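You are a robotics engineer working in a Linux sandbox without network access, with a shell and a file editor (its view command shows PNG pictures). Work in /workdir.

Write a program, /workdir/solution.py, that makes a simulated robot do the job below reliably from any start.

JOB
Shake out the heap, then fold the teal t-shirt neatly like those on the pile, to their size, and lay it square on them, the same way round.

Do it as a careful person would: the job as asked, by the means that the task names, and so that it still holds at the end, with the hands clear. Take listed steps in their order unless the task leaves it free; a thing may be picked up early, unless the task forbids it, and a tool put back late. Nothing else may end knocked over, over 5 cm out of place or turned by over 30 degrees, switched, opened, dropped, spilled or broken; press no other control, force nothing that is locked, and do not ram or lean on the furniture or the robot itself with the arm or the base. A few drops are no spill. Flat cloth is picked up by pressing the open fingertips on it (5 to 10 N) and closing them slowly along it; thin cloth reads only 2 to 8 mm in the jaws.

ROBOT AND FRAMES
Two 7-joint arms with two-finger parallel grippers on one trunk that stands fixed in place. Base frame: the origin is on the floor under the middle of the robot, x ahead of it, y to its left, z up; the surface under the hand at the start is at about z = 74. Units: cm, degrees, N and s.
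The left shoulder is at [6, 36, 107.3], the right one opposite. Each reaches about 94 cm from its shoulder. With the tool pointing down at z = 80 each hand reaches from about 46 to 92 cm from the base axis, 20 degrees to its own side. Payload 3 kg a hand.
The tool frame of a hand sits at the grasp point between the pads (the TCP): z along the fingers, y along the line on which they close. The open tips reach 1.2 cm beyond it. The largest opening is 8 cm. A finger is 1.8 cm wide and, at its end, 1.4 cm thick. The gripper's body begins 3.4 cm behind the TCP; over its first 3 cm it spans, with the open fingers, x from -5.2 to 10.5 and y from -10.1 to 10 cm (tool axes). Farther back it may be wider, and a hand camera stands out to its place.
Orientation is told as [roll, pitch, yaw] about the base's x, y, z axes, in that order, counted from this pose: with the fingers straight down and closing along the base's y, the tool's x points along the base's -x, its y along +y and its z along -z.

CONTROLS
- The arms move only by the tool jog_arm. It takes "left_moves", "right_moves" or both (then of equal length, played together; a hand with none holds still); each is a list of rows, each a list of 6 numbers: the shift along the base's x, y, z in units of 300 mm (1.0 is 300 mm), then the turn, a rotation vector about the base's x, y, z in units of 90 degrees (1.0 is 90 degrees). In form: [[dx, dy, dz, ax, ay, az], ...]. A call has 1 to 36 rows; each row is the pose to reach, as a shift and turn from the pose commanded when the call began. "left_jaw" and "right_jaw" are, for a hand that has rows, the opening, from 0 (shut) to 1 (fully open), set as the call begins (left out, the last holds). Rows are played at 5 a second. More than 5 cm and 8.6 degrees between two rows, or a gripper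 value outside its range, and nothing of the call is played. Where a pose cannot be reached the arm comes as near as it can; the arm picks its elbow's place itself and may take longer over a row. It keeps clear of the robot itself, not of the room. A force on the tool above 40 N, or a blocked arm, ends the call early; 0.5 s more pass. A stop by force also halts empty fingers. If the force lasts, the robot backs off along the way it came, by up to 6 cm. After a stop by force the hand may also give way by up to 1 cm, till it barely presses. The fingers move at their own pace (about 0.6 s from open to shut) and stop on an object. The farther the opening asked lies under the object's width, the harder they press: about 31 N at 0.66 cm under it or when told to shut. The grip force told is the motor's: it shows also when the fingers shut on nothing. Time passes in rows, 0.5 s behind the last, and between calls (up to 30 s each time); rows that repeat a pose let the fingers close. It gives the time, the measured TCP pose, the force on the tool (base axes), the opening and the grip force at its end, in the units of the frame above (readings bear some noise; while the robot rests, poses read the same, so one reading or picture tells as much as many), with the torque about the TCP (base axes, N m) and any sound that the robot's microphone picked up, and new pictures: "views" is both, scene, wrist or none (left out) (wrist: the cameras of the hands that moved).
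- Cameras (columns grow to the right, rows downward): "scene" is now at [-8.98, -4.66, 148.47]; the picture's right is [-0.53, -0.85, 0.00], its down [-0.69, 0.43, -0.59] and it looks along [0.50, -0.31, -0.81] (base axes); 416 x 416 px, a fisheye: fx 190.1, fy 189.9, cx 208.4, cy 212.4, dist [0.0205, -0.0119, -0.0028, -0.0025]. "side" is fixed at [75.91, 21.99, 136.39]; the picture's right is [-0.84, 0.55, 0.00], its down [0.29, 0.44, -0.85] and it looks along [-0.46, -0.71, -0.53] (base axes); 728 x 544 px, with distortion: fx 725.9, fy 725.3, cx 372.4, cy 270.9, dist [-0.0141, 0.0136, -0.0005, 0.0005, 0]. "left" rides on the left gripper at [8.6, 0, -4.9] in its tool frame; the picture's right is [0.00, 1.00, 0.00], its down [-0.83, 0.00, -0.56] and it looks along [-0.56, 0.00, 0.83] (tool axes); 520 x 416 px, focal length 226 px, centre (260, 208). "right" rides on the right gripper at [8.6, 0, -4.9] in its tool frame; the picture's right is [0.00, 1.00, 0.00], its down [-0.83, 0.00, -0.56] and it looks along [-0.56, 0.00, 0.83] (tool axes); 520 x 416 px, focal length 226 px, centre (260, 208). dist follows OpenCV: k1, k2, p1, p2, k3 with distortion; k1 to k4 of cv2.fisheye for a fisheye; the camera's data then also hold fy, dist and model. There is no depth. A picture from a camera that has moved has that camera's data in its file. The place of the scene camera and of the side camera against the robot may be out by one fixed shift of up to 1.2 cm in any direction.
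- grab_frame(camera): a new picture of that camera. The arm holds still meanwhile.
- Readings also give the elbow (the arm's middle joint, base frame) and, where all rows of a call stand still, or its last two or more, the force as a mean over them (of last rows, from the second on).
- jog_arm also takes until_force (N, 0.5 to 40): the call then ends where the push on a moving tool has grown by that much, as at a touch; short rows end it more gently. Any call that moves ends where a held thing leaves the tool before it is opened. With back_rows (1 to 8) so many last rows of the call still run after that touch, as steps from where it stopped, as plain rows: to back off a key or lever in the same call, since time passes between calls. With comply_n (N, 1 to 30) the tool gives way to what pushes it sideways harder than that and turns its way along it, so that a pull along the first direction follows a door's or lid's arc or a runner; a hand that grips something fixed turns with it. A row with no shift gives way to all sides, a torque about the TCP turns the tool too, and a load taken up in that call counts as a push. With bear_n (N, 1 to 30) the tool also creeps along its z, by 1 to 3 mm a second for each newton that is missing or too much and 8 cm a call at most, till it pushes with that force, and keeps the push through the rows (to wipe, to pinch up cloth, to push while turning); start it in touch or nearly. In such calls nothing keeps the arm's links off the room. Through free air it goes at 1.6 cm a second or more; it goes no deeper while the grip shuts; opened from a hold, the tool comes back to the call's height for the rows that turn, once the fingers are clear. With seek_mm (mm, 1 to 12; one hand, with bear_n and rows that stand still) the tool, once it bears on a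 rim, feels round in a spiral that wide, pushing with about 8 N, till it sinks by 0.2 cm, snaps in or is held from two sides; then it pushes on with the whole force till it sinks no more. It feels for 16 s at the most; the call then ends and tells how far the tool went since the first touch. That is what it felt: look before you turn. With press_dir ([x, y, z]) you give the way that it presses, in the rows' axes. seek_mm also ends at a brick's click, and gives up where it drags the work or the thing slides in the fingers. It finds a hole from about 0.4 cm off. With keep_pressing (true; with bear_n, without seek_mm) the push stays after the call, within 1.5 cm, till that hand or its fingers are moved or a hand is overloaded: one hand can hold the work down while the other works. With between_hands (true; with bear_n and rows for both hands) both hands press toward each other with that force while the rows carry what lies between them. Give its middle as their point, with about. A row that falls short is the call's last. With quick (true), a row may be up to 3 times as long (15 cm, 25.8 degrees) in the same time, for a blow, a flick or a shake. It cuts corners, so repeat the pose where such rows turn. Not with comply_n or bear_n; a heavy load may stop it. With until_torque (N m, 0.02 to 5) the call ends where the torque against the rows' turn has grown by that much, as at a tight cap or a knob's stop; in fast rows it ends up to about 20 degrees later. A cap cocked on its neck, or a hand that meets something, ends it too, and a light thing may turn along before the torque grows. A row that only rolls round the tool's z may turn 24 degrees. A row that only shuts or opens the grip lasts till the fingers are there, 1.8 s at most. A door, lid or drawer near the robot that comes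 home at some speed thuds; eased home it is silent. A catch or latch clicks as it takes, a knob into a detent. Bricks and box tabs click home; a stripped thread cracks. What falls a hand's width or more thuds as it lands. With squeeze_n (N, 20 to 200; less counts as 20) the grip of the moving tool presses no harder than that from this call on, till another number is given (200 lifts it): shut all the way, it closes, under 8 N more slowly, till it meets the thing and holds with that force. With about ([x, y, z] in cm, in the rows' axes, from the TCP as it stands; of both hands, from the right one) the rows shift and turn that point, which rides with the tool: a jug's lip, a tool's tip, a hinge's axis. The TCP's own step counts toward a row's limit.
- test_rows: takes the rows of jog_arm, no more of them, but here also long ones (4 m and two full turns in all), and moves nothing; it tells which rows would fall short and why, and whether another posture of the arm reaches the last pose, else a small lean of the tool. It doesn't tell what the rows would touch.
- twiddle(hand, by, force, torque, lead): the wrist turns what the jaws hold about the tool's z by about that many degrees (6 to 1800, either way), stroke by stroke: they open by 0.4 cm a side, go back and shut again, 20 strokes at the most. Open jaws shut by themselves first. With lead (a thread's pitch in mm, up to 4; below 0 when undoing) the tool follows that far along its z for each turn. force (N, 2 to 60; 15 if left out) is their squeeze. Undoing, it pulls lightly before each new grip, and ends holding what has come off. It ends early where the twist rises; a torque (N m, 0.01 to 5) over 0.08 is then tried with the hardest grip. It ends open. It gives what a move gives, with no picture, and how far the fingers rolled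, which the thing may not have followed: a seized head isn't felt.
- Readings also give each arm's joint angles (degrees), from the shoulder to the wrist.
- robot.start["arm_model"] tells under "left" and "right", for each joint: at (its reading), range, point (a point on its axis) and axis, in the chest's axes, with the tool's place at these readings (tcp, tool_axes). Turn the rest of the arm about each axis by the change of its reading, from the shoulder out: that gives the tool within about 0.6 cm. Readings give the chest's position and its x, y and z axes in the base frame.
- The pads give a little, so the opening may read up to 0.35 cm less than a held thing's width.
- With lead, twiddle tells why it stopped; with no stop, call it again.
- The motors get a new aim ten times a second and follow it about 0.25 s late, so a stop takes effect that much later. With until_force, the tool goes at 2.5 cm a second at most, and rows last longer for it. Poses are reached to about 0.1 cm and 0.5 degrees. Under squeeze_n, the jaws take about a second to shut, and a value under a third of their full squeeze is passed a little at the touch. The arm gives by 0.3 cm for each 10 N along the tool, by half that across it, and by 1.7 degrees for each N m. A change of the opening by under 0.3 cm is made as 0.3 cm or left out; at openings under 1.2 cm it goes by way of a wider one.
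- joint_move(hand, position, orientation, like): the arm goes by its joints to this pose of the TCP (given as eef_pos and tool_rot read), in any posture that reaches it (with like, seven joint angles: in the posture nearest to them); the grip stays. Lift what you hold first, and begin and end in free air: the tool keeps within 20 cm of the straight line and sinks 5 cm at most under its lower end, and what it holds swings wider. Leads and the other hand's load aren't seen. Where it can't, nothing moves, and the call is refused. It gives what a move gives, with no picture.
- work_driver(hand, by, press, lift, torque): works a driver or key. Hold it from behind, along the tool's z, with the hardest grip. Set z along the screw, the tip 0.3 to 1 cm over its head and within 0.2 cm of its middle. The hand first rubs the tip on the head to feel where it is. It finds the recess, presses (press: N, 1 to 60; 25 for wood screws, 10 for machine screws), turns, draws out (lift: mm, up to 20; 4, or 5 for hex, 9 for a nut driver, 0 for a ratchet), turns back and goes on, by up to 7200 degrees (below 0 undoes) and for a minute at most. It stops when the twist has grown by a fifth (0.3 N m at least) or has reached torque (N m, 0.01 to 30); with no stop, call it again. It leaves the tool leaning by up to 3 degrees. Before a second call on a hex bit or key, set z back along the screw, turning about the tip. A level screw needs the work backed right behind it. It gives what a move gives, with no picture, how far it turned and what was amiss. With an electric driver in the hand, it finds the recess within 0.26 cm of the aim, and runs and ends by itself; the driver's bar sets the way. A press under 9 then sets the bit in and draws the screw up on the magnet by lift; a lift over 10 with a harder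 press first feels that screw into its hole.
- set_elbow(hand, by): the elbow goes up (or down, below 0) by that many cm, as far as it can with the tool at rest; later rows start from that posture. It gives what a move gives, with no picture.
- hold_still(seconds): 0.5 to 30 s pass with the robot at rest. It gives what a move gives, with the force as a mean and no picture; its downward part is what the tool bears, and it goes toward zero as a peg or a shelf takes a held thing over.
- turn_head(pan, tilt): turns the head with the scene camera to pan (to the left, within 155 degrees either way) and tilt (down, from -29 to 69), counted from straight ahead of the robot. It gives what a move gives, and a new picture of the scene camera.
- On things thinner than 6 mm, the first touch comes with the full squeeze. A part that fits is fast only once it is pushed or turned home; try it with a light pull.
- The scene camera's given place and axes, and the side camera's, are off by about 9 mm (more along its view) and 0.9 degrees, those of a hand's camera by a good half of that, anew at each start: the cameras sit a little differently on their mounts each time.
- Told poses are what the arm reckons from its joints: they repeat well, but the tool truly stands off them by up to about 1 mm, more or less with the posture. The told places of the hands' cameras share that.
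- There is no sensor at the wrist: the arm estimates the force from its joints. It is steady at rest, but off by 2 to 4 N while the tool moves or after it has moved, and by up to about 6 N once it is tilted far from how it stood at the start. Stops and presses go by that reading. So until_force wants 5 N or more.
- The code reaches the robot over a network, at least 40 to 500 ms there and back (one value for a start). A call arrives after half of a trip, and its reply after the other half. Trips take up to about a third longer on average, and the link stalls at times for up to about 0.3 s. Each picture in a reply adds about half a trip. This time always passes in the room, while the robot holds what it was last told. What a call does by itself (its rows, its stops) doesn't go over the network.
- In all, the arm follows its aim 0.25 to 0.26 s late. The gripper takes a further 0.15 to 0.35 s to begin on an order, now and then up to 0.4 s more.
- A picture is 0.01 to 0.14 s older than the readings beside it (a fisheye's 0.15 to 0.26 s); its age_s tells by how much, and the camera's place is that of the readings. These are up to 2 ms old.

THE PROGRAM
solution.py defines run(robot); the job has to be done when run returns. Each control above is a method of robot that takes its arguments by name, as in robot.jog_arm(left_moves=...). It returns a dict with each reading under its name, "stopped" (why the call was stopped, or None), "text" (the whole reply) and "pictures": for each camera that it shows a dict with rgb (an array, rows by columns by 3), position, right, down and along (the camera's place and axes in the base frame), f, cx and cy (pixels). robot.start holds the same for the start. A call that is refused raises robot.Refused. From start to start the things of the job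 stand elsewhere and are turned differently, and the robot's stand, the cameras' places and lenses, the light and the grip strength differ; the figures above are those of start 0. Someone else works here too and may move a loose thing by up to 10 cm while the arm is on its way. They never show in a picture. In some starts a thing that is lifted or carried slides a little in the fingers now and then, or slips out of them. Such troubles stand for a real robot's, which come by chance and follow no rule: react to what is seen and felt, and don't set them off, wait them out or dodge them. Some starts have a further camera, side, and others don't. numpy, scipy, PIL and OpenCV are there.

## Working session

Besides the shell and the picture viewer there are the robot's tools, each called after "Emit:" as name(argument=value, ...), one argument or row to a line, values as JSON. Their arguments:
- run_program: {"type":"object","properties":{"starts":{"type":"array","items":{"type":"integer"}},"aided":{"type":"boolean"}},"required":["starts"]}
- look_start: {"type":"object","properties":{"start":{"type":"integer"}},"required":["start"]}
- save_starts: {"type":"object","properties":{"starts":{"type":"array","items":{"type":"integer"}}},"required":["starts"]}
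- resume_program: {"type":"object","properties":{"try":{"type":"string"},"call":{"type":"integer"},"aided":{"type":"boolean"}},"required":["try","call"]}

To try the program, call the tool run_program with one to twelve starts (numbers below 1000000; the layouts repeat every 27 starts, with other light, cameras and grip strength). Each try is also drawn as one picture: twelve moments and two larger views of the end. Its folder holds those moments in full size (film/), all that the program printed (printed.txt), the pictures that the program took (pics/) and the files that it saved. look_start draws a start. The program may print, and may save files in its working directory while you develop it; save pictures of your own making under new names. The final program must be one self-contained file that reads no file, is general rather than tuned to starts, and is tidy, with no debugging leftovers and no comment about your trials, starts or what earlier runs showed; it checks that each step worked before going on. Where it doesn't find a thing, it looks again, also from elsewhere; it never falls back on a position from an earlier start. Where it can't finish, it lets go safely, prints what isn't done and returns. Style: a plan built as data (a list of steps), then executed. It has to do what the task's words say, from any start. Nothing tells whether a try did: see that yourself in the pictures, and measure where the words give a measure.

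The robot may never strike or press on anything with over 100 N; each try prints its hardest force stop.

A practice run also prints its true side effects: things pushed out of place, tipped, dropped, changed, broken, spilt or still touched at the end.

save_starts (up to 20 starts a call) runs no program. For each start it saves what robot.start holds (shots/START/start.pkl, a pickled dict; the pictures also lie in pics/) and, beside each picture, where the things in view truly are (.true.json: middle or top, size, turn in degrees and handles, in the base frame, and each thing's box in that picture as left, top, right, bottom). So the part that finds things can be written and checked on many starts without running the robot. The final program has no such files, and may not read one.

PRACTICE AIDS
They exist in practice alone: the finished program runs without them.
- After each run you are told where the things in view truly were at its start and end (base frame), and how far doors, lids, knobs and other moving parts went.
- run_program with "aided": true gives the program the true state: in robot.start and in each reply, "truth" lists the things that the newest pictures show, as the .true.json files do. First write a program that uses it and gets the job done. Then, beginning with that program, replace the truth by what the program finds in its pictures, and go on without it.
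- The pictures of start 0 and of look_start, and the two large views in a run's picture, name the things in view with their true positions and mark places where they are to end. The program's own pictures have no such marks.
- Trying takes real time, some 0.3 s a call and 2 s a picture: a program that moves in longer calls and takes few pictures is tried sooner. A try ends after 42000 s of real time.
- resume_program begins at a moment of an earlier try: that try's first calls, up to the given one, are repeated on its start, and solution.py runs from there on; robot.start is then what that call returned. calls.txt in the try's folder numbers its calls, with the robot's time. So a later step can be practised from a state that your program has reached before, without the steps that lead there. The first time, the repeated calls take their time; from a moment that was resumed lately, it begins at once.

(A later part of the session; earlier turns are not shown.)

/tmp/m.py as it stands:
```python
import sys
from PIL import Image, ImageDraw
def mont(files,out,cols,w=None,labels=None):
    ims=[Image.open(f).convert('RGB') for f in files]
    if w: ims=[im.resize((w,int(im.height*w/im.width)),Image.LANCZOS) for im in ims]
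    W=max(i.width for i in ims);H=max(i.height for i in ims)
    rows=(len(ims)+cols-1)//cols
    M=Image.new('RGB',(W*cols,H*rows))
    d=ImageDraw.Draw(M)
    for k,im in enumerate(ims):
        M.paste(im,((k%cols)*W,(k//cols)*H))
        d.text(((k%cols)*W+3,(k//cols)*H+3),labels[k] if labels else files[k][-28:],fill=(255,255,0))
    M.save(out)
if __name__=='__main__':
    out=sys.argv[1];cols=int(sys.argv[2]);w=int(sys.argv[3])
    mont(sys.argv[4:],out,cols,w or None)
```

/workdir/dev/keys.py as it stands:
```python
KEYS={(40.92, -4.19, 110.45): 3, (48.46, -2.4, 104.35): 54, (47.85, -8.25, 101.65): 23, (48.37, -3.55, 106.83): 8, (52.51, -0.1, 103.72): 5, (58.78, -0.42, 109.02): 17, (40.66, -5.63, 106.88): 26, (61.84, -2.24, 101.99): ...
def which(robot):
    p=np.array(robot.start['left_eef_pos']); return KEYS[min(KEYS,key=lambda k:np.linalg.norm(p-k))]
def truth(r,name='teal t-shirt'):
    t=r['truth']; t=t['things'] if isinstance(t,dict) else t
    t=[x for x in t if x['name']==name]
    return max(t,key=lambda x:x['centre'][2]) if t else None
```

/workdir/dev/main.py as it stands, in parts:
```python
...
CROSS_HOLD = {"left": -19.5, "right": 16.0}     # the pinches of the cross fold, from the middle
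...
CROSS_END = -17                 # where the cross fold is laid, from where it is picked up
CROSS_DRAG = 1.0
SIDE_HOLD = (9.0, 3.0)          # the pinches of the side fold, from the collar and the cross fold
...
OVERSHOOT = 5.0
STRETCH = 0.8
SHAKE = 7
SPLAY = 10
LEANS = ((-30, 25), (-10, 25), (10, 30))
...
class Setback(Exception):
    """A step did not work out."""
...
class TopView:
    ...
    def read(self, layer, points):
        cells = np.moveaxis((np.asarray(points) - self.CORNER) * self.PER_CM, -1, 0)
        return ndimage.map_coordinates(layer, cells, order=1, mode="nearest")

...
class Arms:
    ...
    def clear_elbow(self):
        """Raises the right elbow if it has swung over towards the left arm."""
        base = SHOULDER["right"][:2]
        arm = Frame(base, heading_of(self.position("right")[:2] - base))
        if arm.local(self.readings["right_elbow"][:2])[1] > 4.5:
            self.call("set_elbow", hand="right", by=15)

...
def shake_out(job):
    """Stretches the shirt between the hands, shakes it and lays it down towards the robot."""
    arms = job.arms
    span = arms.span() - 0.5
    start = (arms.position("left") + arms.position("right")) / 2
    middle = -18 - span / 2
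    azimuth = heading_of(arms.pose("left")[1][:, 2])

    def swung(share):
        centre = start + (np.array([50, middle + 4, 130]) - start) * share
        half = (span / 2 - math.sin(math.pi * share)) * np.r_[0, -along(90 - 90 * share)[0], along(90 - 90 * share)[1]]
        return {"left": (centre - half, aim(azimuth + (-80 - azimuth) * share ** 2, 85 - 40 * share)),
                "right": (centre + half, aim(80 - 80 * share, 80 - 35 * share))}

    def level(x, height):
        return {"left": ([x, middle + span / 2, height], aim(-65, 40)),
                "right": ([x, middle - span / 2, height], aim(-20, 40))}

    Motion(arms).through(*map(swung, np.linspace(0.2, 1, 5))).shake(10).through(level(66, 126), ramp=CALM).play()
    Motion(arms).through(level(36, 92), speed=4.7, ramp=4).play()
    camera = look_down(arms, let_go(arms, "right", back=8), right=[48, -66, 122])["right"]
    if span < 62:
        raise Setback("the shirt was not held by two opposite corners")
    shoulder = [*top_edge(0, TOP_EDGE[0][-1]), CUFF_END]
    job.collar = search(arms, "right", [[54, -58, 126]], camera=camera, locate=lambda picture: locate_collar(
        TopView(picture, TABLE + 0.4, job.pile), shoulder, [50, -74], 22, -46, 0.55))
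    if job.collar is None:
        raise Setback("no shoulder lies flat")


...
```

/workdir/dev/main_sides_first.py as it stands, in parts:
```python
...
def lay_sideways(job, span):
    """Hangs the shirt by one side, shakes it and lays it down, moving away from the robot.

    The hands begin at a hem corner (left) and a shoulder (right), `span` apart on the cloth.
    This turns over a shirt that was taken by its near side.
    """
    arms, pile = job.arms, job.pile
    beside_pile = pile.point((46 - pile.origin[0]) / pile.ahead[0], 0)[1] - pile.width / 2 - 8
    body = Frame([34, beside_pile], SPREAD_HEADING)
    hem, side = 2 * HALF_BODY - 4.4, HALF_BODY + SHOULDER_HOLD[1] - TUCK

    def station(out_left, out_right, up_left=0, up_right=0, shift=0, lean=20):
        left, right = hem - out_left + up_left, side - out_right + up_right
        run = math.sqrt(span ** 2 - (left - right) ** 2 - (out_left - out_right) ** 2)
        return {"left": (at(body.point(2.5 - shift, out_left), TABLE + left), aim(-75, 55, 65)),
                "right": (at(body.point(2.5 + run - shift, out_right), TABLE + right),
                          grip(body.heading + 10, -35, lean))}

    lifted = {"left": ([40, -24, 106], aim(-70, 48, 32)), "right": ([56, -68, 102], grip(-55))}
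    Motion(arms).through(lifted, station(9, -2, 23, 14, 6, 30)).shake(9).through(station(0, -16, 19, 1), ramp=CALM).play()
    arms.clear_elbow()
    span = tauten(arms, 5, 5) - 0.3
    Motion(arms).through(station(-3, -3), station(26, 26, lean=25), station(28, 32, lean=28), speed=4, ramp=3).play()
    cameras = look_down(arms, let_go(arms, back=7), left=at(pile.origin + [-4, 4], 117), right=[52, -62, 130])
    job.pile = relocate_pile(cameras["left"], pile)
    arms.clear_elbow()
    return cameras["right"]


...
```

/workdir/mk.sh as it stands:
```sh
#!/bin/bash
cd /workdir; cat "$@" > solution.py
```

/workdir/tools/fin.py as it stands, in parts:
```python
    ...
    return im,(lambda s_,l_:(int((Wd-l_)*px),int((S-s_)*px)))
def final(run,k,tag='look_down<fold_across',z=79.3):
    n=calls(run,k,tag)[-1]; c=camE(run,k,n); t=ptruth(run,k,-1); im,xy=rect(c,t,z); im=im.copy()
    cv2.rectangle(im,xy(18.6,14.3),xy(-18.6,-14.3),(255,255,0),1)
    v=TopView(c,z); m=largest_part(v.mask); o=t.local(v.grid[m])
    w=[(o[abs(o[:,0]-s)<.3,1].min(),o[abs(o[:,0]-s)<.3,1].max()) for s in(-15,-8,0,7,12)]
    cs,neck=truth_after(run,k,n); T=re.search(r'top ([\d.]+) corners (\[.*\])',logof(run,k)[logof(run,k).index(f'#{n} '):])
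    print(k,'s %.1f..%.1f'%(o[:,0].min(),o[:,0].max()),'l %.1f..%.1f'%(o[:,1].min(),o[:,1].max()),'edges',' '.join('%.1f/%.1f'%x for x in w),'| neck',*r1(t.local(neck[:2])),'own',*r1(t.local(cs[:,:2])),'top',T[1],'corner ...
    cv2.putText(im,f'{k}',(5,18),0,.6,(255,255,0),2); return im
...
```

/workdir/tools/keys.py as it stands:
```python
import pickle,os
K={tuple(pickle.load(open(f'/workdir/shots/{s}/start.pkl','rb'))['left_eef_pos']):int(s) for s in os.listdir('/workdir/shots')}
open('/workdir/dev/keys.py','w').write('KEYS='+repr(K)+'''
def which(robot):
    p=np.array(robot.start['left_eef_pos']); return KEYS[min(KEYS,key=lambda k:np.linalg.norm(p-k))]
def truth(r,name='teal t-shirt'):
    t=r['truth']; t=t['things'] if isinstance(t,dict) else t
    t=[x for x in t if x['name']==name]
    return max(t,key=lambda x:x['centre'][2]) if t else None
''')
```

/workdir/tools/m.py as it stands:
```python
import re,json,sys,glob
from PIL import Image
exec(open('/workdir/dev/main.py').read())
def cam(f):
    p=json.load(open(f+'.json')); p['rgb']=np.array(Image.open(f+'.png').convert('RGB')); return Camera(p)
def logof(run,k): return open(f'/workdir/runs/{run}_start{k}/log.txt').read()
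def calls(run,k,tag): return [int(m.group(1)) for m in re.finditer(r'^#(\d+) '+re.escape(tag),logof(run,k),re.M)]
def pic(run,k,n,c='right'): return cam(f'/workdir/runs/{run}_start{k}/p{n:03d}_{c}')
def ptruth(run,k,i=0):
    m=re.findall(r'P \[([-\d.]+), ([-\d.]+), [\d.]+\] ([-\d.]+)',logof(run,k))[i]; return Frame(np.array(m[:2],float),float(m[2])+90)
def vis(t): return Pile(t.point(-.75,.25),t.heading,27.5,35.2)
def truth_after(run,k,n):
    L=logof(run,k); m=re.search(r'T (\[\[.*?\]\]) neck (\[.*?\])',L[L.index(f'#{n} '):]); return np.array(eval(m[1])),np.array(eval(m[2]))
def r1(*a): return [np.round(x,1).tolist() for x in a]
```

```bash
cd /workdir; for k in 1; do grep -E '^#|^ +J|STEP' runs/026_start$k/log.txt | sed -n '1,/STEP spread/p' | cut -c1-220; done; for k in 0 2 17 9 1 4 7 10 13 14 18 21; do echo $k; grep -A1 -E '^#[0-9]+ (fold_across|fold_sides)' runs/026_start$k/log.txt | grep J | cut -c1-150; done
```

```text
STEP find_pile
#1 look_down<find_pile t=2.5 w=9  | l [46.02, -3.03, 120.02] F[-0.7, -0.6, 0.3] o8.0 | r [51.99, -51.99, 124.02] F[-1.6, 1.8, 1.0] o8.0
      J [34.7, 7.4, 6.3, 88.7, 9.1, 95.4, 40.7] e[ 15.  28. 138.] [-8.6, -3.1, -8.4, 95.1, -4.6, 102.2, -17.2] e[ 12. -38. 139.]
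STEP measure_pile
#2 measure_pile t=5.3 w=6  | l [40.08, 23.93, 116.0] F[-0.9, -0.4, 0.0] o8.0 | r [51.95, -52.02, 124.03] F[-1.7, 2.5, 1.5] o8.0
      J [25.1, -26.4, -6.6, 130.0, 1.8, 90.4, 19.4] e[  0.  40. 139.] [-8.6, -3.1, -8.4, 95.1, -4.7, 102.2, -17.2] e[ 12. -38. 139.]
#3 measure_pile t=7.4 w=7  | l [40.07, 23.98, 116.0] F[0.1, -0.6, -0.3] o8.0 | r [45.76, -10.7, 119.99] F[-1.6, 0.7, 0.7] o8.0
      J [25.1, -26.5, -6.6, 130.1, 1.8, 90.4, 19.4] e[  0.  40. 139.] [10.5, -7.9, 17.3, 106.2, 9.2, 95.0, 26.9] e[  9. -33. 140.]
#4 measure_pile t=10.3 w=9  | l [40.06, 23.92, 116.01] F[-0.2, -0.9, -0.3] o8.0 | r [39.82, -10.3, 119.99] F[-0.6, 0.8, 2.1] o8.0
      J [25.1, -26.5, -6.6, 130.0, 1.8, 90.4, 19.4] e[  0.  40. 139.] [35.2, -30.6, 5.4, 132.7, -9.1, 68.4, -127.1] e[ -2. -41. 139.]
#5 measure_pile t=12.3 w=5  | l [40.09, 23.94, 116.0] F[-0.5, -0.5, 1.0] o8.0 | r [54.01, -40.04, 122.07] F[-2.0, 2.2, -0.2] o8.0
      J [25.1, -26.5, -6.6, 130.0, 1.8, 90.4, 19.4] e[  0.  40. 139.] [6.9, -13.8, -5.0, 112.2, -16.1, 83.8, -80.5] e[  7. -37. 140.]
STEP hang_up
#6 look_down<pick_up t=14.8 w=7  | l [40.08, 23.93, 116.0] F[-0.6, -0.3, 0.9] o8.0 | r [54.02, -49.94, 121.87] F[-2.5, 3.2, 0.6] o8.0
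      J [25.1, -26.5, -6.6, 130.0, 1.8, 90.4, 19.4] e[  0.  40. 139.] [-4.1, -1.1, -10.3, 95.9, -3.9, 99.6, -14.9] e[ 13. -38. 139.]
#7 pinch<pick_up t=17.7 w=6  | l [40.07, 23.93, 116.0] F[-0.6, -0.5, -0.1] o8.0 | r [52.55, -51.44, 93.07] F[-0.7, -1.3, 2.0] o8.0
      J [25.1, -26.5, -6.6, 130.0, 1.8, 90.4, 19.4] e[  0.  40. 139.] [-6.0, 2.7, -12.2, 138.5, 0.5, 38.8, -79.0] e[ 15. -39. 138.]
#8 pinch<pick_up t=19.9 w=6  | l [40.07, 23.94, 116.0] F[-0.5, -0.5, -0.2] o8.0 | r [52.55, -51.45, 92.96] F[-0.9, -1.3, 2.6] o8.0
      J [25.1, -26.5, -6.6, 130.0, 1.8, 90.4, 19.4] e[  0.  40. 139.] [-6.0, 2.9, -12.2, 138.5, 0.5, 38.6, -79.0] e[ 15. -39. 138.]
#9 pinch<pick_up t=20.8 w=2  | l [40.08, 23.93, 116.0] F[-0.7, -0.5, -0.1] o8.0 | r [52.56, -51.46, 93.06] F[-1.4, -1.3, 2.6] o8.0
      J [25.1, -26.5, -6.6, 130.0, 1.8, 90.4, 19.4] e[  0.  40. 139.] [-6.0, 2.7, -12.2, 138.5, 0.5, 38.8, -79.0] e[ 15. -39. 138.]
#10 hang_up t=25.0 w=9  | l [53.94, 4.12, 110.06] F[-0.4, -0.6, 0.5] o8.0 | r [42.02, -27.98, 165.94] F[0.3, 4.0, 3.4] o8.0
      J [35.1, 3.6, -1.5, 109.6, 0.2, 66.8, -26.3] e[ 15.  30. 138.] [30.5, -25.4, -30.1, 81.4, 64.2, 90.3, -59.5] e[  2. -43. 139.]
STEP catch_corner
#11 catch_corner t=27.4 w=7  | l [62.0, -9.94, 99.98] F[-3.1, -0.3, 0.0] o8.0 | r [42.0, -27.98, 165.94] F[-0.3, 5.6, 4.4] o8.0
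      J [17.6, 54.4, 14.5, 57.0, 43.4, 94.2, -116.2] e[ 34.  25. 119.] [30.5, -25.4, -30.1, 81.4, 64.2, 90.4, -59.5] e[  2. -43. 139.]
#12 catch_corner t=30.1 w=6  | l [51.26, -2.75, 99.92] F[-0.1, 0.2, -1.4] o8.0 | r [42.0, -27.98, 165.97] F[-0.3, 7.5, 4.6] o8.0
      J [13.4, 14.9, 14.3, 119.9, 68.8, 62.3, -127.0] e[ 21.  30. 136.] [30.5, -25.4, -30.1, 81.3, 64.2, 90.4, -59.5] e[  2. -43. 139.]
#13 catch_corner t=32.2 w=5  | l [38.26, -25.31, 93.78] F[-1.1, 0.2, -0.9] o8.0 | r [42.01, -27.97, 165.96] F[-0.2, 7.4, 3.2] o8.0
      J [25.8, 39.3, 26.3, 105.9, 92.8, 61.5, -145.1] e[ 28.  22. 127.] [30.5, -25.4, -30.1, 81.3, 64.2, 90.4, -59.5] e[  2. -43. 139.]
#14 catch_corner t=33.0 w=2  | l [38.31, -25.3, 93.85] F[-1.2, -0.4, -1.0] o8.0 | r [42.02, -27.97, 165.97] F[-0.3, 7.5, 3.2] o8.0
      J [25.8, 39.2, 26.3, 105.9, 92.9, 61.4, -145.0] e[ 28.  22. 127.] [30.5, -25.4, -30.1, 81.3, 64.2, 90.4, -59.5] e[  2. -43. 139.]
STEP shake_out
#15 shake_out t=37.9 w=10  | l [66.04, -18.0, 125.99] F[0.2, -1.6, -0.2] o8.0 | r [66.04, -89.68, 125.98] F[-2.0, -0.3, 3.1] o8.0
      J [28.7, 29.9, 15.7, 64.1, 10.5, 50.4, -29.2] e[ 25.  23. 131.] [-8.9, 42.5, -63.5, 61.6, 65.2, 65.3, -46.1] e[ 29. -47. 128.]
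#16 shake_out t=41.2 w=7  | l [35.95, -18.0, 91.99] F[0.7, -1.1, 0.1] o8.0 | r [35.96, -89.82, 92.05] F[0.7, -0.5, 3.7] o8.0
      J [39.8, 22.3, 26.0, 134.6, 24.1, -16.5, -29.9] e[ 18.  21. 134.] [-10.1, 30.8, -57.5, 123.1, 93.9, 47.1, -112.4] e[ 24. -46. 132.]
#17 look_down<shake_out t=44.8 w=8  | l [35.99, -18.02, 92.01] F[0.0, -1.3, -0.8] o8.0 | r [48.02, -66.04, 121.99] F[-1.9, 2.3, 1.7] o8.0
      J [39.7, 22.3, 26.0, 134.6, 24.0, -16.4, -29.9] e[ 18.  21. 134.] [44.8, 35.8, -101.2, 93.3, 22.2, 101.9, -57.9] e[ 24. -30. 134.]
STEP spread
0
      J [56.8, 33.7, 11.2, 93.0, 9.4, 13.6, 54.9] e[ 18.  15. 129.] [-49.0, 30.5, 47.5, 99.4, 4.1, 47.1, -2.7] e[ 24. -48. 132.]
      J [57.3, 26.2, -4.9, 131.8, -2.1, 6.3, 51.1] e[ 18.  18. 132.] [-0.6, 50.7, 21.1, 88.8, -20.4, 29.3, 33.7] e[ 35. -33. 121.]
      J [54.5, -11.1, 0.0, 109.7, 9.2, 51.0, 55.8] e[  7.  34. 140.] [-17.9, 21.7, 43.4, 65.9, 12.2, 98.6, 20.6] e[ 24. -36. 134.]
      J [43.3, -30.3, -6.6, 158.5, -4.0, 37.4, 43.4] e[  0.  43. 139.] [6.8, 41.8, 40.8, 77.2, 0.2, 62.4, 33.3] e[ 31. -28. 127.]
      J [59.9, 35.9, 1.2, 101.8, -18.9, 48.2, 76.3] e[ 19.  14. 128.] [-30.5, 30.4, 44.7, 111.5, 12.9, 53.0, -2.9] e[ 27. -42. 132.]
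2
      J [62.5, 42.8, 7.2, 77.5, 6.2, 19.1, 60.0] e[ 18.  11. 125.] [-34.0, 25.4, 24.0, 96.6, 20.1, 52.5, -16.4] e[ 25. -45. 133.]
      J [61.0, 30.6, -5.2, 122.9, -3.6, 11.1, 56.4] e[ 18.  16. 130.] [3.8, 44.7, 10.9, 95.2, -3.6, 26.1, 19.9] e[ 34. -33. 124.]
      J [58.1, -9.8, 4.5, 108.6, 6.4, 50.0, 62.7] e[  7.  33. 140.] [-4.4, 0.1, 13.6, 88.2, 26.3, 97.6, 9.0] e[ 14. -35. 139.]
      J [49.7, -32.0, -1.9, 159.5, -2.8, 38.3, 50.6] e[ -0.  44. 138.] [13.2, 20.9, 24.1, 100.9, 21.7, 55.7, 21.4] e[ 23. -28. 134.]
      J [64.0, 40.8, 5.1, 96.3, -21.6, 50.9, 82.4] e[ 17.  12. 126.] [-9.2, 11.6, 14.9, 127.3, 34.0, 54.6, -20.2] e[ 20. -36. 137.]
17
      J [56.5, 36.9, 12.5, 88.1, 3.4, 14.8, 60.5] e[ 19.  14. 128.] [-32.6, 24.7, 25.7, 97.8, 19.8, 50.9, -13.7] e[ 25. -44. 133.]
      J [56.0, 27.6, -3.0, 128.6, -7.5, 8.5, 56.6] e[ 19.  18. 132.] [8.4, 47.5, 9.2, 91.2, -2.6, 27.1, 21.8] e[ 34. -31. 123.]
      J [43.7, -6.4, 6.1, 103.6, 19.2, 56.3, 36.3] e[  9.  32. 140.] [-2.8, 15.9, 14.3, 68.9, 22.9, 95.9, 20.6] e[ 22. -35. 136.]
      J [37.9, -15.9, -7.4, 145.9, 5.7, 37.0, 17.7] e[  6.  37. 140.] [15.1, 42.1, 20.7, 68.8, 13.1, 63.8, 31.6] e[ 31. -26. 126.]
      J [61.8, 34.0, -2.6, 102.3, -17.3, 46.5, 62.0] e[ 18.  15. 129.] [-13.7, 22.8, 21.0, 113.3, 30.4, 51.9, -7.8] e[ 25. -38. 134.]
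9
      J [58.7, 44.9, 12.5, 74.9, -1.4, 20.1, 64.8] e[ 19.  11. 124.] [-26.9, 24.7, 14.9, 95.8, 24.8, 54.2, -19.6] e[ 25. -43. 133.]
      J [56.6, 31.4, -1.1, 121.1, -12.0, 12.2, 62.8] e[ 19.  16. 130.] [8.1, 42.5, 5.5, 96.1, 4.4, 27.0, 13.8] e[ 33. -31. 125.]
      J [48.9, -10.7, 15.3, 109.0, 7.6, 50.4, 64.0] e[  6.  33. 140.] [5.8, -4.0, 2.9, 93.0, 26.5, 97.6, 8.1] e[ 12. -35. 139.]
      J [44.6, -34.9, 7.6, 161.4, 4.4, 39.0, 49.3] e[ -3.  43. 138.] [20.4, 16.2, 16.2, 106.1, 26.9, 55.0, 18.5] e[ 21. -28. 135.]
      J [57.4, 41.6, 15.3, 96.4, -29.4, 53.0, 88.9] e[ 19.  12. 126.] [0.0, 8.4, 5.1, 131.1, 36.8, 55.2, -23.1] e[ 19. -35. 137.]
1
      J [30.4, 54.0, 51.1, 77.8, -55.8, 28.0, 94.0] e[ 27.  16. 122.] [7.5, 25.3, -23.6, 95.5, 42.8, 59.4, -27.5] e[ 27. -37. 133.]
      J [10.3, 40.3, 41.8, 119.1, -66.6, 26.3, 97.3] e[ 30.  26. 127.] [32.1, 48.4, -19.6, 91.4, 36.8, 31.4, -3.1] e[ 32. -23. 122.]
      J [-56.2, 24.9, 132.9, 113.7, -25.1, 53.5, 86.9] e[ 16.  40. 138.] [49.3, -9.1, -33.4, 97.5, 21.5, 93.3, 14.5] e[ 11. -38. 140.]
      J [-85.1, 55.0, 136.2, 162.6, -48.0, 57.3, 87.9] e[ 14.  58. 130.] [60.0, 16.5, -23.9, 106.2, 39.4, 58.1, 13.6] e[ 17. -24. 135.]
      J [-70.4, -46.1, 138.3, 104.4, 22.6, 48.1, 58.6] e[  2.   9. 125.] [40.8, 6.5, -32.8, 134.6, 43.0, 55.6, -24.7] e[ 17. -32. 138.]
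4
      J [56.5, 40.3, 13.5, 83.3, -1.4, 16.3, 64.4] e[ 19.  13. 126.] [-32.1, 24.8, 23.5, 97.7, 20.5, 51.1, -15.6] e[ 25. -44. 133.]
      J [53.9, 29.4, -0.2, 125.1, -11.3, 10.5, 60.6] e[ 19.  18. 131.] [6.1, 46.4, 9.9, 93.3, -2.8, 26.3, 20.5] e[ 34. -32. 123.]
      J [44.7, -16.8, 12.5, 114.2, 19.4, 54.7, 41.8] e[  4.  36. 140.] [0.7, -5.4, 8.3, 95.6, 27.5, 90.4, 18.3] e[ 11. -35. 139.]
      J [34.5, -31.1, 3.5, 158.9, 10.0, 38.7, 20.3] e[ -2.  41. 139.] [14.1, 24.1, 21.8, 97.1, 20.4, 52.0, 30.8] e[ 24. -28. 133.]
      J [53.8, 33.8, 14.3, 110.8, -32.4, 43.7, 79.6] e[ 19.  15. 129.] [-9.0, 7.1, 15.8, 134.0, 41.1, 48.4, -15.6] e[ 18. -36. 138.]
7
      J [56.3, 47.6, 16.8, 71.0, -9.4, 22.0, 70.0] e[ 20.  11. 123.] [-29.5, 24.9, 16.9, 95.5, 23.7, 54.3, -19.9] e[ 25. -44. 133.]
      J [51.8, 32.0, 3.6, 119.2, -19.4, 14.3, 68.7] e[ 20.  17. 130.] [4.4, 41.0, 8.8, 97.0, 1.2, 28.1, 15.4] e[ 33. -33. 126.]
      J [40.4, 1.8, 17.1, 95.4, 2.9, 51.6, 66.5] e[ 11.  28. 139.] [-2.0, 24.3, 16.0, 55.4, 20.2, 107.9, 8.5] e[ 26. -34. 133.]
      J [36.7, -20.9, 8.3, 150.1, 1.8, 36.4, 51.8] e[  2.  37. 140.] [14.2, 32.8, 23.1, 82.2, 15.6, 66.4, 17.8] e[ 28. -27. 130.]
      J [54.7, 43.3, 10.9, 74.9, -21.3, 70.1, 78.8] e[ 21.  13. 125.] [-10.7, 28.4, 17.5, 102.5, 23.4, 64.5, -17.7] e[ 28. -38. 131.]
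10
      J [64.2, 36.3, 3.7, 87.8, 16.6, 15.4, 51.6] e[ 17.  13. 128.] [-55.2, 33.6, 53.5, 98.9, -1.4, 48.0, -0.8] e[ 24. -50. 131.]
      J [63.2, 27.9, -8.4, 128.7, 6.6, 8.4, 45.8] e[ 17.  17. 131.] [-5.4, 50.8, 25.0, 90.2, -25.5, 29.7, 35.4] e[ 35. -35. 121.]
      J [63.2, -5.9, -8.9, 103.7, 11.1, 52.4, 50.2] e[  9.  32. 140.] [-25.3, 23.3, 48.9, 65.9, 9.8, 98.2, 22.4] e[ 24. -38. 134.]
      J [54.8, -22.9, -19.2, 151.5, -8.7, 36.3, 41.8] e[  5.  42. 139.] [0.0, 44.1, 45.5, 76.4, -4.3, 62.8, 35.9] e[ 32. -30. 126.]
      J [72.1, 35.7, -12.6, 96.0, -7.6, 53.0, 63.7] e[ 15.  13. 128.] [-40.2, 33.8, 51.4, 111.6, 6.3, 51.8, 2.2] e[ 27. -45. 131.]
13
      J [56.4, 34.8, 12.0, 91.7, 7.8, 13.7, 56.2] e[ 18.  14. 129.] [-23.6, 23.4, 16.8, 98.6, 24.5, 50.0, -15.5] e[ 25. -42. 133.]
      J [57.1, 26.9, -4.4, 130.4, -3.3, 7.2, 52.7] e[ 18.  18. 132.] [13.4, 47.6, 4.5, 90.1, 4.3, 27.5, 18.7] e[ 34. -29. 122.]
      J [41.5, -23.2, 20.8, 121.5, 9.0, 46.1, 59.8] e[  0.  37. 139.] [9.6, -1.5, 2.8, 90.0, 28.6, 101.9, 15.7] e[ 13. -34. 139.]
      J [38.6, -46.7, 10.0, 170.7, 4.0, 36.5, 41.8] e[ -8.  46. 135.] [24.3, 23.2, 14.1, 96.0, 28.3, 62.9, 23.0] e[ 23. -26. 133.]
      J [39.2, 37.7, 34.8, 111.7, -55.3, 53.3, 104.5] e[ 22.  17. 128.] [4.0, 9.4, 5.1, 129.7, 37.0, 60.2, -16.3] e[ 19. -34. 137.]
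14
      J [57.5, 37.1, 11.4, 88.5, 6.0, 13.9, 58.2] e[ 18.  14. 128.] [-31.1, 24.8, 24.2, 98.2, 20.7, 50.1, -14.1] e[ 25. -43. 133.]
      J [57.5, 28.0, -4.0, 128.0, -4.9, 8.7, 55.1] e[ 18.  18. 131.] [9.1, 47.0, 8.0, 91.6, -1.8, 27.2, 21.3] e[ 34. -30. 123.]
      J [53.1, -11.4, 1.6, 113.3, 25.1, 42.8, 39.6] e[  7.  34. 140.] [-3.3, 8.6, 11.9, 79.5, 29.5, 94.4, 13.3] e[ 19. -35. 137.]
      J [43.4, -25.2, -8.1, 155.8, 15.7, 31.2, 20.1] e[  2.  41. 139.] [15.4, 31.8, 18.9, 85.2, 24.3, 57.3, 21.2] e[ 28. -27. 130.]
      J [68.9, 33.2, -7.6, 108.2, -7.5, 33.6, 63.2] e[ 16.  14. 129.] [-9.6, 18.6, 15.6, 117.9, 32.9, 54.1, -13.5] e[ 24. -37. 135.]
18
      J [53.1, 33.3, 14.9, 94.6, 3.8, 12.5, 58.7] e[ 19.  16. 129.] [-41.9, 27.3, 39.3, 99.6, 11.2, 47.2, -6.7] e[ 25. -46. 132.]
      J [52.9, 25.7, -1.8, 132.4, -7.2, 6.4, 54.8] e[ 19.  19. 132.] [4.3, 50.1, 16.2, 87.9, -13.8, 29.5, 30.3] e[ 35. -31. 122.]
      J [46.2, -9.3, 11.8, 101.9, 1.7, 69.5, 57.4] e[  7.  33. 140.] [-9.5, 10.9, 30.3, 74.6, 12.5, 99.6, 22.7] e[ 20. -34. 137.]
      J [38.3, -31.7, 2.1, 157.7, -7.0, 45.9, 42.7] e[ -2.  42. 139.] [10.2, 35.3, 35.1, 83.1, 2.2, 61.6, 37.8] e[ 29. -27. 129.]
      J [56.1, 41.8, 12.4, 94.6, -30.0, 67.0, 80.5] e[ 20.  13. 125.] [-28.3, 19.9, 40.4, 122.4, 25.3, 49.1, -8.1] e[ 23. -39. 135.]
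21
      J [55.1, 35.4, 13.5, 90.3, 3.7, 14.6, 59.5] e[ 19.  14. 128.] [-48.6, 29.6, 45.9, 98.9, 5.9, 48.3, -4.7] e[ 24. -47. 132.]
      J [55.3, 26.9, -3.2, 130.5, -7.5, 7.0, 56.0] e[ 19.  19. 132.] [-0.1, 50.3, 20.0, 89.0, -18.8, 29.3, 32.7] e[ 35. -33. 122.]
      J [51.5, -11.6, 3.7, 108.2, 20.0, 59.8, 48.7] e[  7.  34. 140.] [-19.0, -2.7, 32.8, 92.9, 25.7, 83.4, 12.1] e[ 13. -33. 139.]
      J [41.4, -30.5, -3.3, 156.5, 8.4, 47.8, 33.0] e[ -0.  42. 139.] [4.7, 27.6, 39.1, 99.2, 3.8, 42.9, 35.7] e[ 26. -29. 132.]
      J [59.6, 37.0, 3.8, 102.5, -8.8, 49.9, 68.9] e[ 19.  14. 128.] [-36.2, 16.3, 49.4, 130.6, 29.7, 36.0, -12.5] e[ 21. -39. 136.]
```

```bash
cd /workdir; python - <<'E'
s=open('dev/main.py').read()
s=s.replace('''    if span < 62:
        raise Setback("the shirt was not held by two opposite corners")
''','''    arms.clear_elbow()
    if span < 62:
        raise Setback("the shirt was not held by two opposite corners")
''')
open('dev/main.py','w').write(s)
E
sed -i "s/tag='look_down<fold_across'/tag='look_down<fold_sides'/" tools/fin.py
cat > dev/v3.py <<'E'
MAX_RESTARTS=0
VARS={0:{},2:dict(OVERSHOOT=3),17:dict(OVERSHOOT=7),9:dict(SHAKE=0),1:dict(SPLAY=18),4:dict(SPLAY=0),7:dict(CROSS_HOLD={"left":-16.5,"right":16.5}),10:dict(STRETCH=1.8),
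13:dict(LEANS=((-15,15),(0,20),(25,30))),14:dict(CROSS_DRAG=3,CROSS_END=-15),18:dict(SIDE_HOLD=(7,2)),21:dict(SIDE_HOLD=(11,5))}
E
./mk.sh dev/main.py dev/keys.py dev/wrap.py dev/v3.py; python -c "import ast;ast.parse(open('solution.py').read())"
```

```text
(no output)
```

Emit:
run_program(
  starts=[0,2,17,9,1,4,7,10,13,14,18,21],
  aided=true,
)

```text
start 0: the program ran to its end; ended at 131 s after 38 calls; force stops 0; side effects: none; picture: runs/027_start0/film.png
truly, at the start (base frame, cm): teal t-shirt middle [58.0, -39.7, 78.4], its own corners (two of the hem, then the upper outer ends) [[48.6, -40.5, 74.4], [59.1, -37.9, 74.2], [50.0, -52.3, 75.2], [51.1, -33.8, 74.1]], the middle of its top edge [68.9, -42.9, 74.5], 12% lying open; folded teal t-shirt middle [53.8, -6.5, 76.9], turned -87.0 degrees; folded teal t-shirt middle [55.4, -5.8, 74.9], turned -90.0 degrees
truly, at the end (base frame, cm): teal t-shirt middle [53.5, -5.9, 79.1], its own corners (two of the hem, then the upper outer ends) [[67.7, 1.0, 78.1], [63.2, -10.5, 78.5], [59.8, -0.5, 79.1], [58.1, -7.1, 78.0]], the middle of its top edge [70.3, -6.3, 78.1], 29% lying open; folded teal t-shirt middle [53.8, -6.5, 76.9], turned -87.0 degrees; folded teal t-shirt middle [55.4, -5.8, 74.9], turned -90.0 degrees
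The shirt lies folded on the pile.

start 2: the program ran to its end; ended at 126 s after 38 calls; force stops 0; side effects: none; picture: runs/027_start2/film.png
truly, at the start (base frame, cm): teal t-shirt middle [58.0, -39.7, 78.4], its own corners (two of the hem, then the upper outer ends) [[48.6, -40.5, 74.4], [59.1, -37.9, 74.2], [50.0, -52.3, 75.2], [51.1, -33.8, 74.1]], the middle of its top edge [68.9, -42.9, 74.5], 12% lying open; folded teal t-shirt middle [47.5, -12.5, 76.9], turned -89.0 degrees; folded teal t-shirt middle [49.2, -12.0, 74.9], turned -92.0 degrees
truly, at the end (base frame, cm): teal t-shirt middle [47.9, -12.1, 79.1], its own corners (two of the hem, then the upper outer ends) [[63.1, -4.9, 78.1], [59.7, -16.4, 79.8], [55.8, -6.6, 78.3], [50.9, -13.9, 78.0]], the middle of its top edge [63.8, -13.1, 78.1], 28% lying open; folded teal t-shirt middle [47.5, -12.5, 76.9], turned -89.0 degrees; folded teal t-shirt middle [49.2, -12.0, 74.9], turned -92.0 degrees
The shirt lies folded on the pile.

start 17: the program ran to its end; ended at 137 s after 38 calls; force stops 0; side effects: none; picture: runs/027_start17/film.png
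truly, at the start (base frame, cm): teal t-shirt middle [58.0, -39.7, 78.4], its own corners (two of the hem, then the upper outer ends) [[48.6, -40.5, 74.4], [59.1, -37.9, 74.2], [50.0, -52.3, 75.2], [51.1, -33.8, 74.1]], the middle of its top edge [68.9, -42.9, 74.5], 12% lying open; folded teal t-shirt middle [57.9, -9.8, 76.9], turned -99.0 degrees; folded teal t-shirt middle [59.5, -9.8, 74.9], turned -101.0 degrees
truly, at the end (base frame, cm): teal t-shirt middle [57.9, -8.7, 79.0], its own corners (two of the hem, then the upper outer ends) [[73.7, -3.9, 78.1], [69.7, -15.0, 79.6], [67.5, -4.4, 78.2], [59.7, -9.8, 78.0]], the middle of its top edge [73.5, -13.2, 78.1], 29% lying open; folded teal t-shirt middle [57.9, -9.8, 76.9], turned -99.0 degrees; folded teal t-shirt middle [59.5, -9.8, 74.9], turned -101.0 degrees
The shirt lies folded on the pile.

start 9: the program ran to its end; ended at 132 s after 38 calls; force stops 0; side effects: none; picture: runs/027_start9/film.png
truly, at the start (base frame, cm): teal t-shirt middle [58.0, -39.7, 78.4], its own corners (two of the hem, then the upper outer ends) [[48.6, -40.5, 74.4], [59.1, -37.9, 74.2], [50.0, -52.3, 75.2], [51.1, -33.8, 74.1]], the middle of its top edge [68.9, -42.9, 74.5], 12% lying open; folded teal t-shirt middle [45.4, -12.9, 76.9], turned -89.0 degrees; folded teal t-shirt middle [47.1, -12.3, 74.9], turned -91.0 degrees
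truly, at the end (base frame, cm): teal t-shirt middle [45.8, -12.3, 79.2], its own corners (two of the hem, then the upper outer ends) [[57.9, -8.5, 78.1], [61.4, -19.9, 78.1], [53.7, -7.3, 78.8], [48.8, -14.5, 78.0]], the middle of its top edge [62.4, -13.4, 78.1], 28% lying open; folded teal t-shirt middle [45.4, -12.9, 76.9], turned -89.0 degrees; folded teal t-shirt middle [47.1, -12.3, 74.9], turned -91.0 degrees
The shirt lies folded on the pile.

start 1: the program ran to its end; ended at 138 s after 38 calls; force stops 0; side effects: none; picture: runs/027_start1/film.png
truly, at the start (base frame, cm): teal t-shirt middle [58.0, -39.7, 78.4], its own corners (two of the hem, then the upper outer ends) [[48.6, -40.5, 74.4], [59.1, -37.9, 74.2], [50.0, -52.3, 75.2], [51.1, -33.8, 74.1]], the middle of its top edge [68.9, -42.9, 74.5], 12% lying open; folded teal t-shirt middle [43.2, -10.6, 76.9], turned -89.0 degrees; folded teal t-shirt middle [44.9, -10.1, 74.9], turned -91.0 degrees
truly, at the end (base frame, cm): teal t-shirt middle [43.1, -9.5, 79.4], its own corners (two of the hem, then the upper outer ends) [[56.8, -2.1, 78.1], [50.8, -15.7, 78.8], [49.9, -5.7, 78.5], [49.9, -10.0, 78.0]], the middle of its top edge [58.8, -10.5, 78.2], 28% lying open; folded teal t-shirt middle [43.2, -10.6, 76.9], turned -89.0 degrees; folded teal t-shirt middle [44.9, -10.1, 74.9], turned -91.0 degrees
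Trying to check that it lies neatly: the shirt overhangs the pile by 3.4 cm.
Not done: check that it lies neatly.

start 4: the program ran to its end; ended at 128 s after 38 calls; force stops 0; side effects: none; picture: runs/027_start4/film.png
truly, at the start (base frame, cm): teal t-shirt middle [58.0, -39.7, 78.4], its own corners (two of the hem, then the upper outer ends) [[48.6, -40.5, 74.4], [59.1, -37.9, 74.2], [50.0, -52.3, 75.2], [51.1, -33.8, 74.1]], the middle of its top edge [68.9, -42.9, 74.5], 12% lying open; folded teal t-shirt middle [48.2, -10.5, 76.9], turned -100.0 degrees; folded teal t-shirt middle [49.7, -10.3, 74.9], turned -103.0 degrees
truly, at the end (base frame, cm): teal t-shirt middle [47.8, -10.0, 79.2], its own corners (two of the hem, then the upper outer ends) [[63.3, -6.3, 78.1], [54.4, -15.9, 78.5], [56.0, -7.1, 78.2], [50.8, -11.9, 78.0]], the middle of its top edge [64.0, -14.1, 78.1], 29% lying open; folded teal t-shirt middle [48.2, -10.5, 76.9], turned -100.0 degrees; folded teal t-shirt middle [49.7, -10.3, 74.9], turned -103.0 degrees
The shirt lies folded on the pile.

start 7: the program ran to its end; ended at 103 s after 39 calls; force stops 0; side effects: none; picture: runs/027_start7/film.png
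truly, at the start (base frame, cm): teal t-shirt middle [58.0, -39.7, 78.4], its own corners (two of the hem, then the upper outer ends) [[48.6, -40.5, 74.4], [59.1, -37.9, 74.2], [50.0, -52.3, 75.2], [51.1, -33.8, 74.1]], the middle of its top edge [68.9, -42.9, 74.5], 12% lying open; folded teal t-shirt middle [55.7, -12.6, 76.9], turned -82.0 degrees; folded teal t-shirt middle [57.1, -11.2, 74.9], turned -85.0 degrees
truly, at the end (base frame, cm): teal t-shirt middle [47.8, -52.1, 75.4], its own corners (two of the hem, then the upper outer ends) [[71.5, -50.8, 74.6], [48.6, -15.5, 79.1], [20.5, -61.2, 73.6], [58.4, -59.4, 74.4]], the middle of its top edge [56.3, -72.5, 74.2], 53% lying open; folded teal t-shirt middle [55.7, -12.6, 76.9], turned -82.0 degrees; folded teal t-shirt middle [57.1, -11.2, 74.9], turned -85.0 degrees
Trying to fold its hem under: an arm cannot reach where it should go.
Not done: fold its hem under; fold its sides under and lay it on the pile; check that it lies neatly.

start 10: the program ran to its end; ended at 134 s after 38 calls; force stops 0; side effects: none; picture: runs/027_start10/film.png
truly, at the start (base frame, cm): teal t-shirt middle [58.0, -39.7, 78.4], its own corners (two of the hem, then the upper outer ends) [[48.6, -40.5, 74.4], [59.1, -37.9, 74.2], [50.0, -52.3, 75.2], [51.1, -33.8, 74.1]], the middle of its top edge [68.9, -42.9, 74.5], 12% lying open; folded teal t-shirt middle [56.2, -10.0, 76.9], turned -91.0 degrees; folded teal t-shirt middle [57.9, -9.8, 74.9], turned -94.0 degrees
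truly, at the end (base frame, cm): teal t-shirt middle [56.2, -9.8, 79.2], its own corners (two of the hem, then the upper outer ends) [[71.5, -2.8, 78.1], [68.3, -14.3, 79.4], [63.8, -5.8, 78.1], [58.5, -11.1, 78.0]], the middle of its top edge [71.8, -11.1, 78.1], 28% lying open; folded teal t-shirt middle [56.2, -10.0, 76.9], turned -91.0 degrees; folded teal t-shirt middle [57.9, -9.8, 74.9], turned -94.0 degrees
The shirt lies folded on the pile.

start 13: the program ran to its end; ended at 130 s after 38 calls; force stops 0; side effects: none; picture: runs/027_start13/film.png
truly, at the start (base frame, cm): teal t-shirt middle [58.0, -39.7, 78.4], its own corners (two of the hem, then the upper outer ends) [[48.6, -40.5, 74.4], [59.1, -37.9, 74.2], [50.0, -52.3, 75.2], [51.1, -33.8, 74.1]], the middle of its top edge [68.9, -42.9, 74.5], 12% lying open; folded teal t-shirt middle [44.2, -8.2, 76.9], turned -93.0 degrees; folded teal t-shirt middle [45.9, -8.3, 74.9], turned -96.0 degrees; purple patch plug middle [56.5, 31.4, 74.6], turned 90.0 degrees
truly, at the end (base frame, cm): teal t-shirt middle [43.7, -7.3, 79.1], its own corners (two of the hem, then the upper outer ends) [[58.3, -2.9, 78.1], [54.6, -16.0, 79.3], [51.5, -3.3, 78.5], [47.5, -10.4, 78.0]], the middle of its top edge [60.4, -8.6, 78.1], 28% lying open; folded teal t-shirt middle [44.2, -8.2, 76.9], turned -93.0 degrees; folded teal t-shirt middle [45.9, -8.3, 74.9], turned -96.0 degrees
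The shirt lies folded on the pile.

start 14: the program ran to its end; ended at 123 s after 38 calls; force stops 0; side effects: none; picture: runs/027_start14/film.png
truly, at the start (base frame, cm): teal t-shirt middle [58.0, -39.7, 78.4], its own corners (two of the hem, then the upper outer ends) [[48.6, -40.5, 74.4], [59.1, -37.9, 74.2], [50.0, -52.3, 75.2], [51.1, -33.8, 74.1]], the middle of its top edge [68.9, -42.9, 74.5], 12% lying open; folded teal t-shirt middle [54.0, -10.8, 76.9], turned -95.0 degrees; folded teal t-shirt middle [55.7, -11.1, 74.9], turned -98.0 degrees
truly, at the end (base frame, cm): teal t-shirt middle [53.8, -10.4, 79.2], its own corners (two of the hem, then the upper outer ends) [[68.2, -3.7, 78.1], [65.2, -17.5, 79.8], [62.8, -6.7, 78.1], [56.9, -11.1, 78.0]], the middle of its top edge [70.4, -13.1, 78.1], 29% lying open; folded teal t-shirt middle [54.1, -10.8, 76.9], turned -95.0 degrees; folded teal t-shirt middle [55.7, -11.1, 74.9], turned -98.0 degrees
The shirt lies folded on the pile.

start 18: the program ran to its end; ended at 155 s after 38 calls; force stops 0; side effects: none; picture: runs/027_start18/film.png
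truly, at the start (base frame, cm): teal t-shirt middle [58.0, -39.7, 78.4], its own corners (two of the hem, then the upper outer ends) [[48.6, -40.5, 74.4], [59.1, -37.9, 74.2], [50.0, -52.3, 75.2], [51.1, -33.8, 74.1]], the middle of its top edge [68.9, -42.9, 74.5], 12% lying open; folded teal t-shirt middle [50.5, -7.0, 76.9], turned -91.0 degrees; folded teal t-shirt middle [52.2, -6.9, 74.9], turned -94.0 degrees; purple patch plug middle [56.5, 31.4, 74.6], turned 90.0 degrees
truly, at the end (base frame, cm): teal t-shirt middle [50.0, -6.0, 79.1], its own corners (two of the hem, then the upper outer ends) [[62.2, -0.9, 78.1], [60.4, -12.7, 78.5], [57.6, -1.7, 78.2], [53.4, -6.8, 78.0]], the middle of its top edge [66.6, -7.7, 78.1], 29% lying open; folded teal t-shirt middle [50.5, -7.0, 76.9], turned -91.0 degrees; folded teal t-shirt middle [52.2, -6.9, 74.9], turned -94.0 degrees
The shirt lies folded on the pile.

start 21: the program ran to its end; ended at 131 s after 38 calls; force stops 0; side effects: none; picture: runs/027_start21/film.png
truly, at the start (base frame, cm): teal t-shirt middle [58.0, -39.7, 78.4], its own corners (two of the hem, then the upper outer ends) [[48.6, -40.5, 74.4], [59.1, -37.9, 74.2], [50.0, -52.3, 75.2], [51.1, -33.8, 74.1]], the middle of its top edge [68.9, -42.9, 74.5], 12% lying open; folded teal t-shirt middle [49.9, -7.7, 76.9], turned -90.0 degrees; folded teal t-shirt middle [51.6, -7.3, 74.9], turned -92.0 degrees
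truly, at the end (base frame, cm): teal t-shirt middle [49.8, -7.4, 79.3], its own corners (two of the hem, then the upper outer ends) [[65.9, -0.6, 78.1], [65.2, -12.9, 78.9], [57.0, -1.1, 79.0], [51.6, -10.1, 78.0]], the middle of its top edge [65.8, -8.2, 78.1], 26% lying open; folded teal t-shirt middle [49.9, -7.7, 76.9], turned -89.0 degrees; folded teal t-shirt middle [51.6, -7.3, 74.9], turned -92.0 degrees
The shirt lies folded on the pile.
```

```bash
cd /workdir; python tools/fin.py 027 /tmp/m46.png 0 2 17 9 1 4 10 13 14 18 21
```

```text
0 s -17.3..17.8 l -14.7..15.7 edges -13.5/15.3 -14.1/15.5 -14.3/15.5 -14.4/15.7 -14.7/15.4 | neck [16.5, -0.7] own [[14.3, 6.8], [9.2, -4.5], [6.3, 5.7], [4.3, -0.8]] top 82.6 corners [[-16.5, 14.1], [-15.3, -13.4], [15.8, -14.7], [14.5, 15.8]]
2 s -17.3..17.9 l -14.8..15.7 edges -13.0/15.5 -13.6/15.6 -13.8/15.5 -14.1/15.4 -14.7/15.3 | neck [16.3, -0.9] own [[15.7, 7.3], [12.1, -4.1], [8.4, 5.8], [3.4, -1.5]] top 82.7 corners [[-16.1, 14.3], [-14.7, -12.9], [16.3, -14.9], [16.7, 14.1]]
17 s -17.1..17.5 l -14.1..16.1 edges -13.0/15.9 -13.6/15.7 -13.7/15.5 -13.8/15.6 -14.0/15.1 | neck [15.9, -0.9] own [[14.7, 8.3], [12.5, -3.3], [8.6, 6.8], [1.8, 0.3]] top 81.9 corners [[-14.5, -12.7], [16.7, -13.3], [15.7, 14.8], [-16.1, 16.0]]
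9 s -17.5..18.2 l -14.8..16.4 edges -13.1/15.9 -14.2/15.8 -13.9/15.4 -14.7/15.3 -14.8/15.2 | neck [17.0, -0.8] own [[12.6, 4.2], [15.9, -7.3], [8.4, 5.5], [3.4, -1.7]] top 83.1 corners [[-15.0, 15.5], [-13.4, -12.1], [16.0, -14.6], [15.9, 15.0]]
1 s -17.5..17.2 l -14.5..17.4 edges -12.9/14.1 -13.5/15.5 -13.9/16.4 -14.5/16.7 -14.1/17.1 | neck [15.6, -0.2] own [[13.7, 8.3], [7.5, -5.2], [6.8, 4.8], [6.7, 0.5]] top 82.5 corners [[-15.5, 12.7], [-15.3, -12.2], [15.4, -12.4], [13.8, 17.5]]
4 s -17.7..17.5 l -15.4..16.7 edges -13.3/16.7 -14.4/16.3 -15.0/16.0 -15.1/15.7 -15.4/15.6 | neck [16.2, -0.8] own [[14.1, 6.8], [7.0, -4.2], [7.1, 4.7], [2.8, -0.9]] top 82.9 corners [[-15.6, -12.6], [15.2, -15.2], [14.4, 15.1], [-14.7, 15.5]]
10 s -17.5..17.4 l -14.8..16.0 edges -13.0/15.7 -14.1/15.9 -14.0/15.8 -14.6/15.6 -14.8/15.5 | neck [15.6, -0.8] own [[15.2, 7.5], [12.2, -4.1], [7.5, 4.3], [2.3, -1.1]] top 83.3 corners [[-15.4, 14.4], [-14.0, -13.7], [16.0, -13.9], [16.2, 14.8]]
13 s -17.6..17.7 l -14.8..16.0 edges -13.3/15.7 -14.0/15.6 -14.1/16.0 -14.2/15.9 -14.4/15.9 | neck [16.2, 0.4] own [[13.8, 6.0], [10.8, -7.2], [7.0, 5.3], [3.4, -2.0]] top 82.6 corners [[-14.8, -12.8], [14.8, -14.9], [15.0, 16.0], [-16.6, 14.6]]
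14 s -17.7..18.2 l -15.7..16.0 edges -14.3/15.3 -15.0/15.7 -15.0/15.6 -15.2/15.7 -15.2/15.9 | neck [16.4, -0.9] own [[13.4, 8.3], [11.6, -5.7], [8.3, 4.8], [2.8, -0.1]] top 83.9 corners [[-14.9, -13.9], [15.2, -16.0], [14.5, 15.8], [-15.2, 13.8]]
18 s -17.5..17.6 l -14.8..16.6 edges -13.3/16.5 -14.4/16.4 -14.3/16.3 -14.4/15.9 -14.5/16.0 | neck [16.1, -0.4] own [[11.6, 6.3], [10.0, -5.5], [7.0, 5.4], [2.9, 0.3]] top 82.1 corners [[-16.8, 16.2], [-15.8, -12.2], [15.9, -15.0], [14.4, 16.1]]
21 s -17.2..17.2 l -14.5..14.8 edges -13.0/12.7 -13.7/14.6 -13.3/14.7 -13.7/14.6 -14.3/14.5 | neck [15.9, -0.8] own [[16.1, 6.8], [15.2, -5.5], [7.2, 6.5], [1.7, -2.4]] top 82.9 corners [[-14.4, 12.5], [-14.7, -13.1], [14.2, -15.2], [16.3, 13.8]]
```

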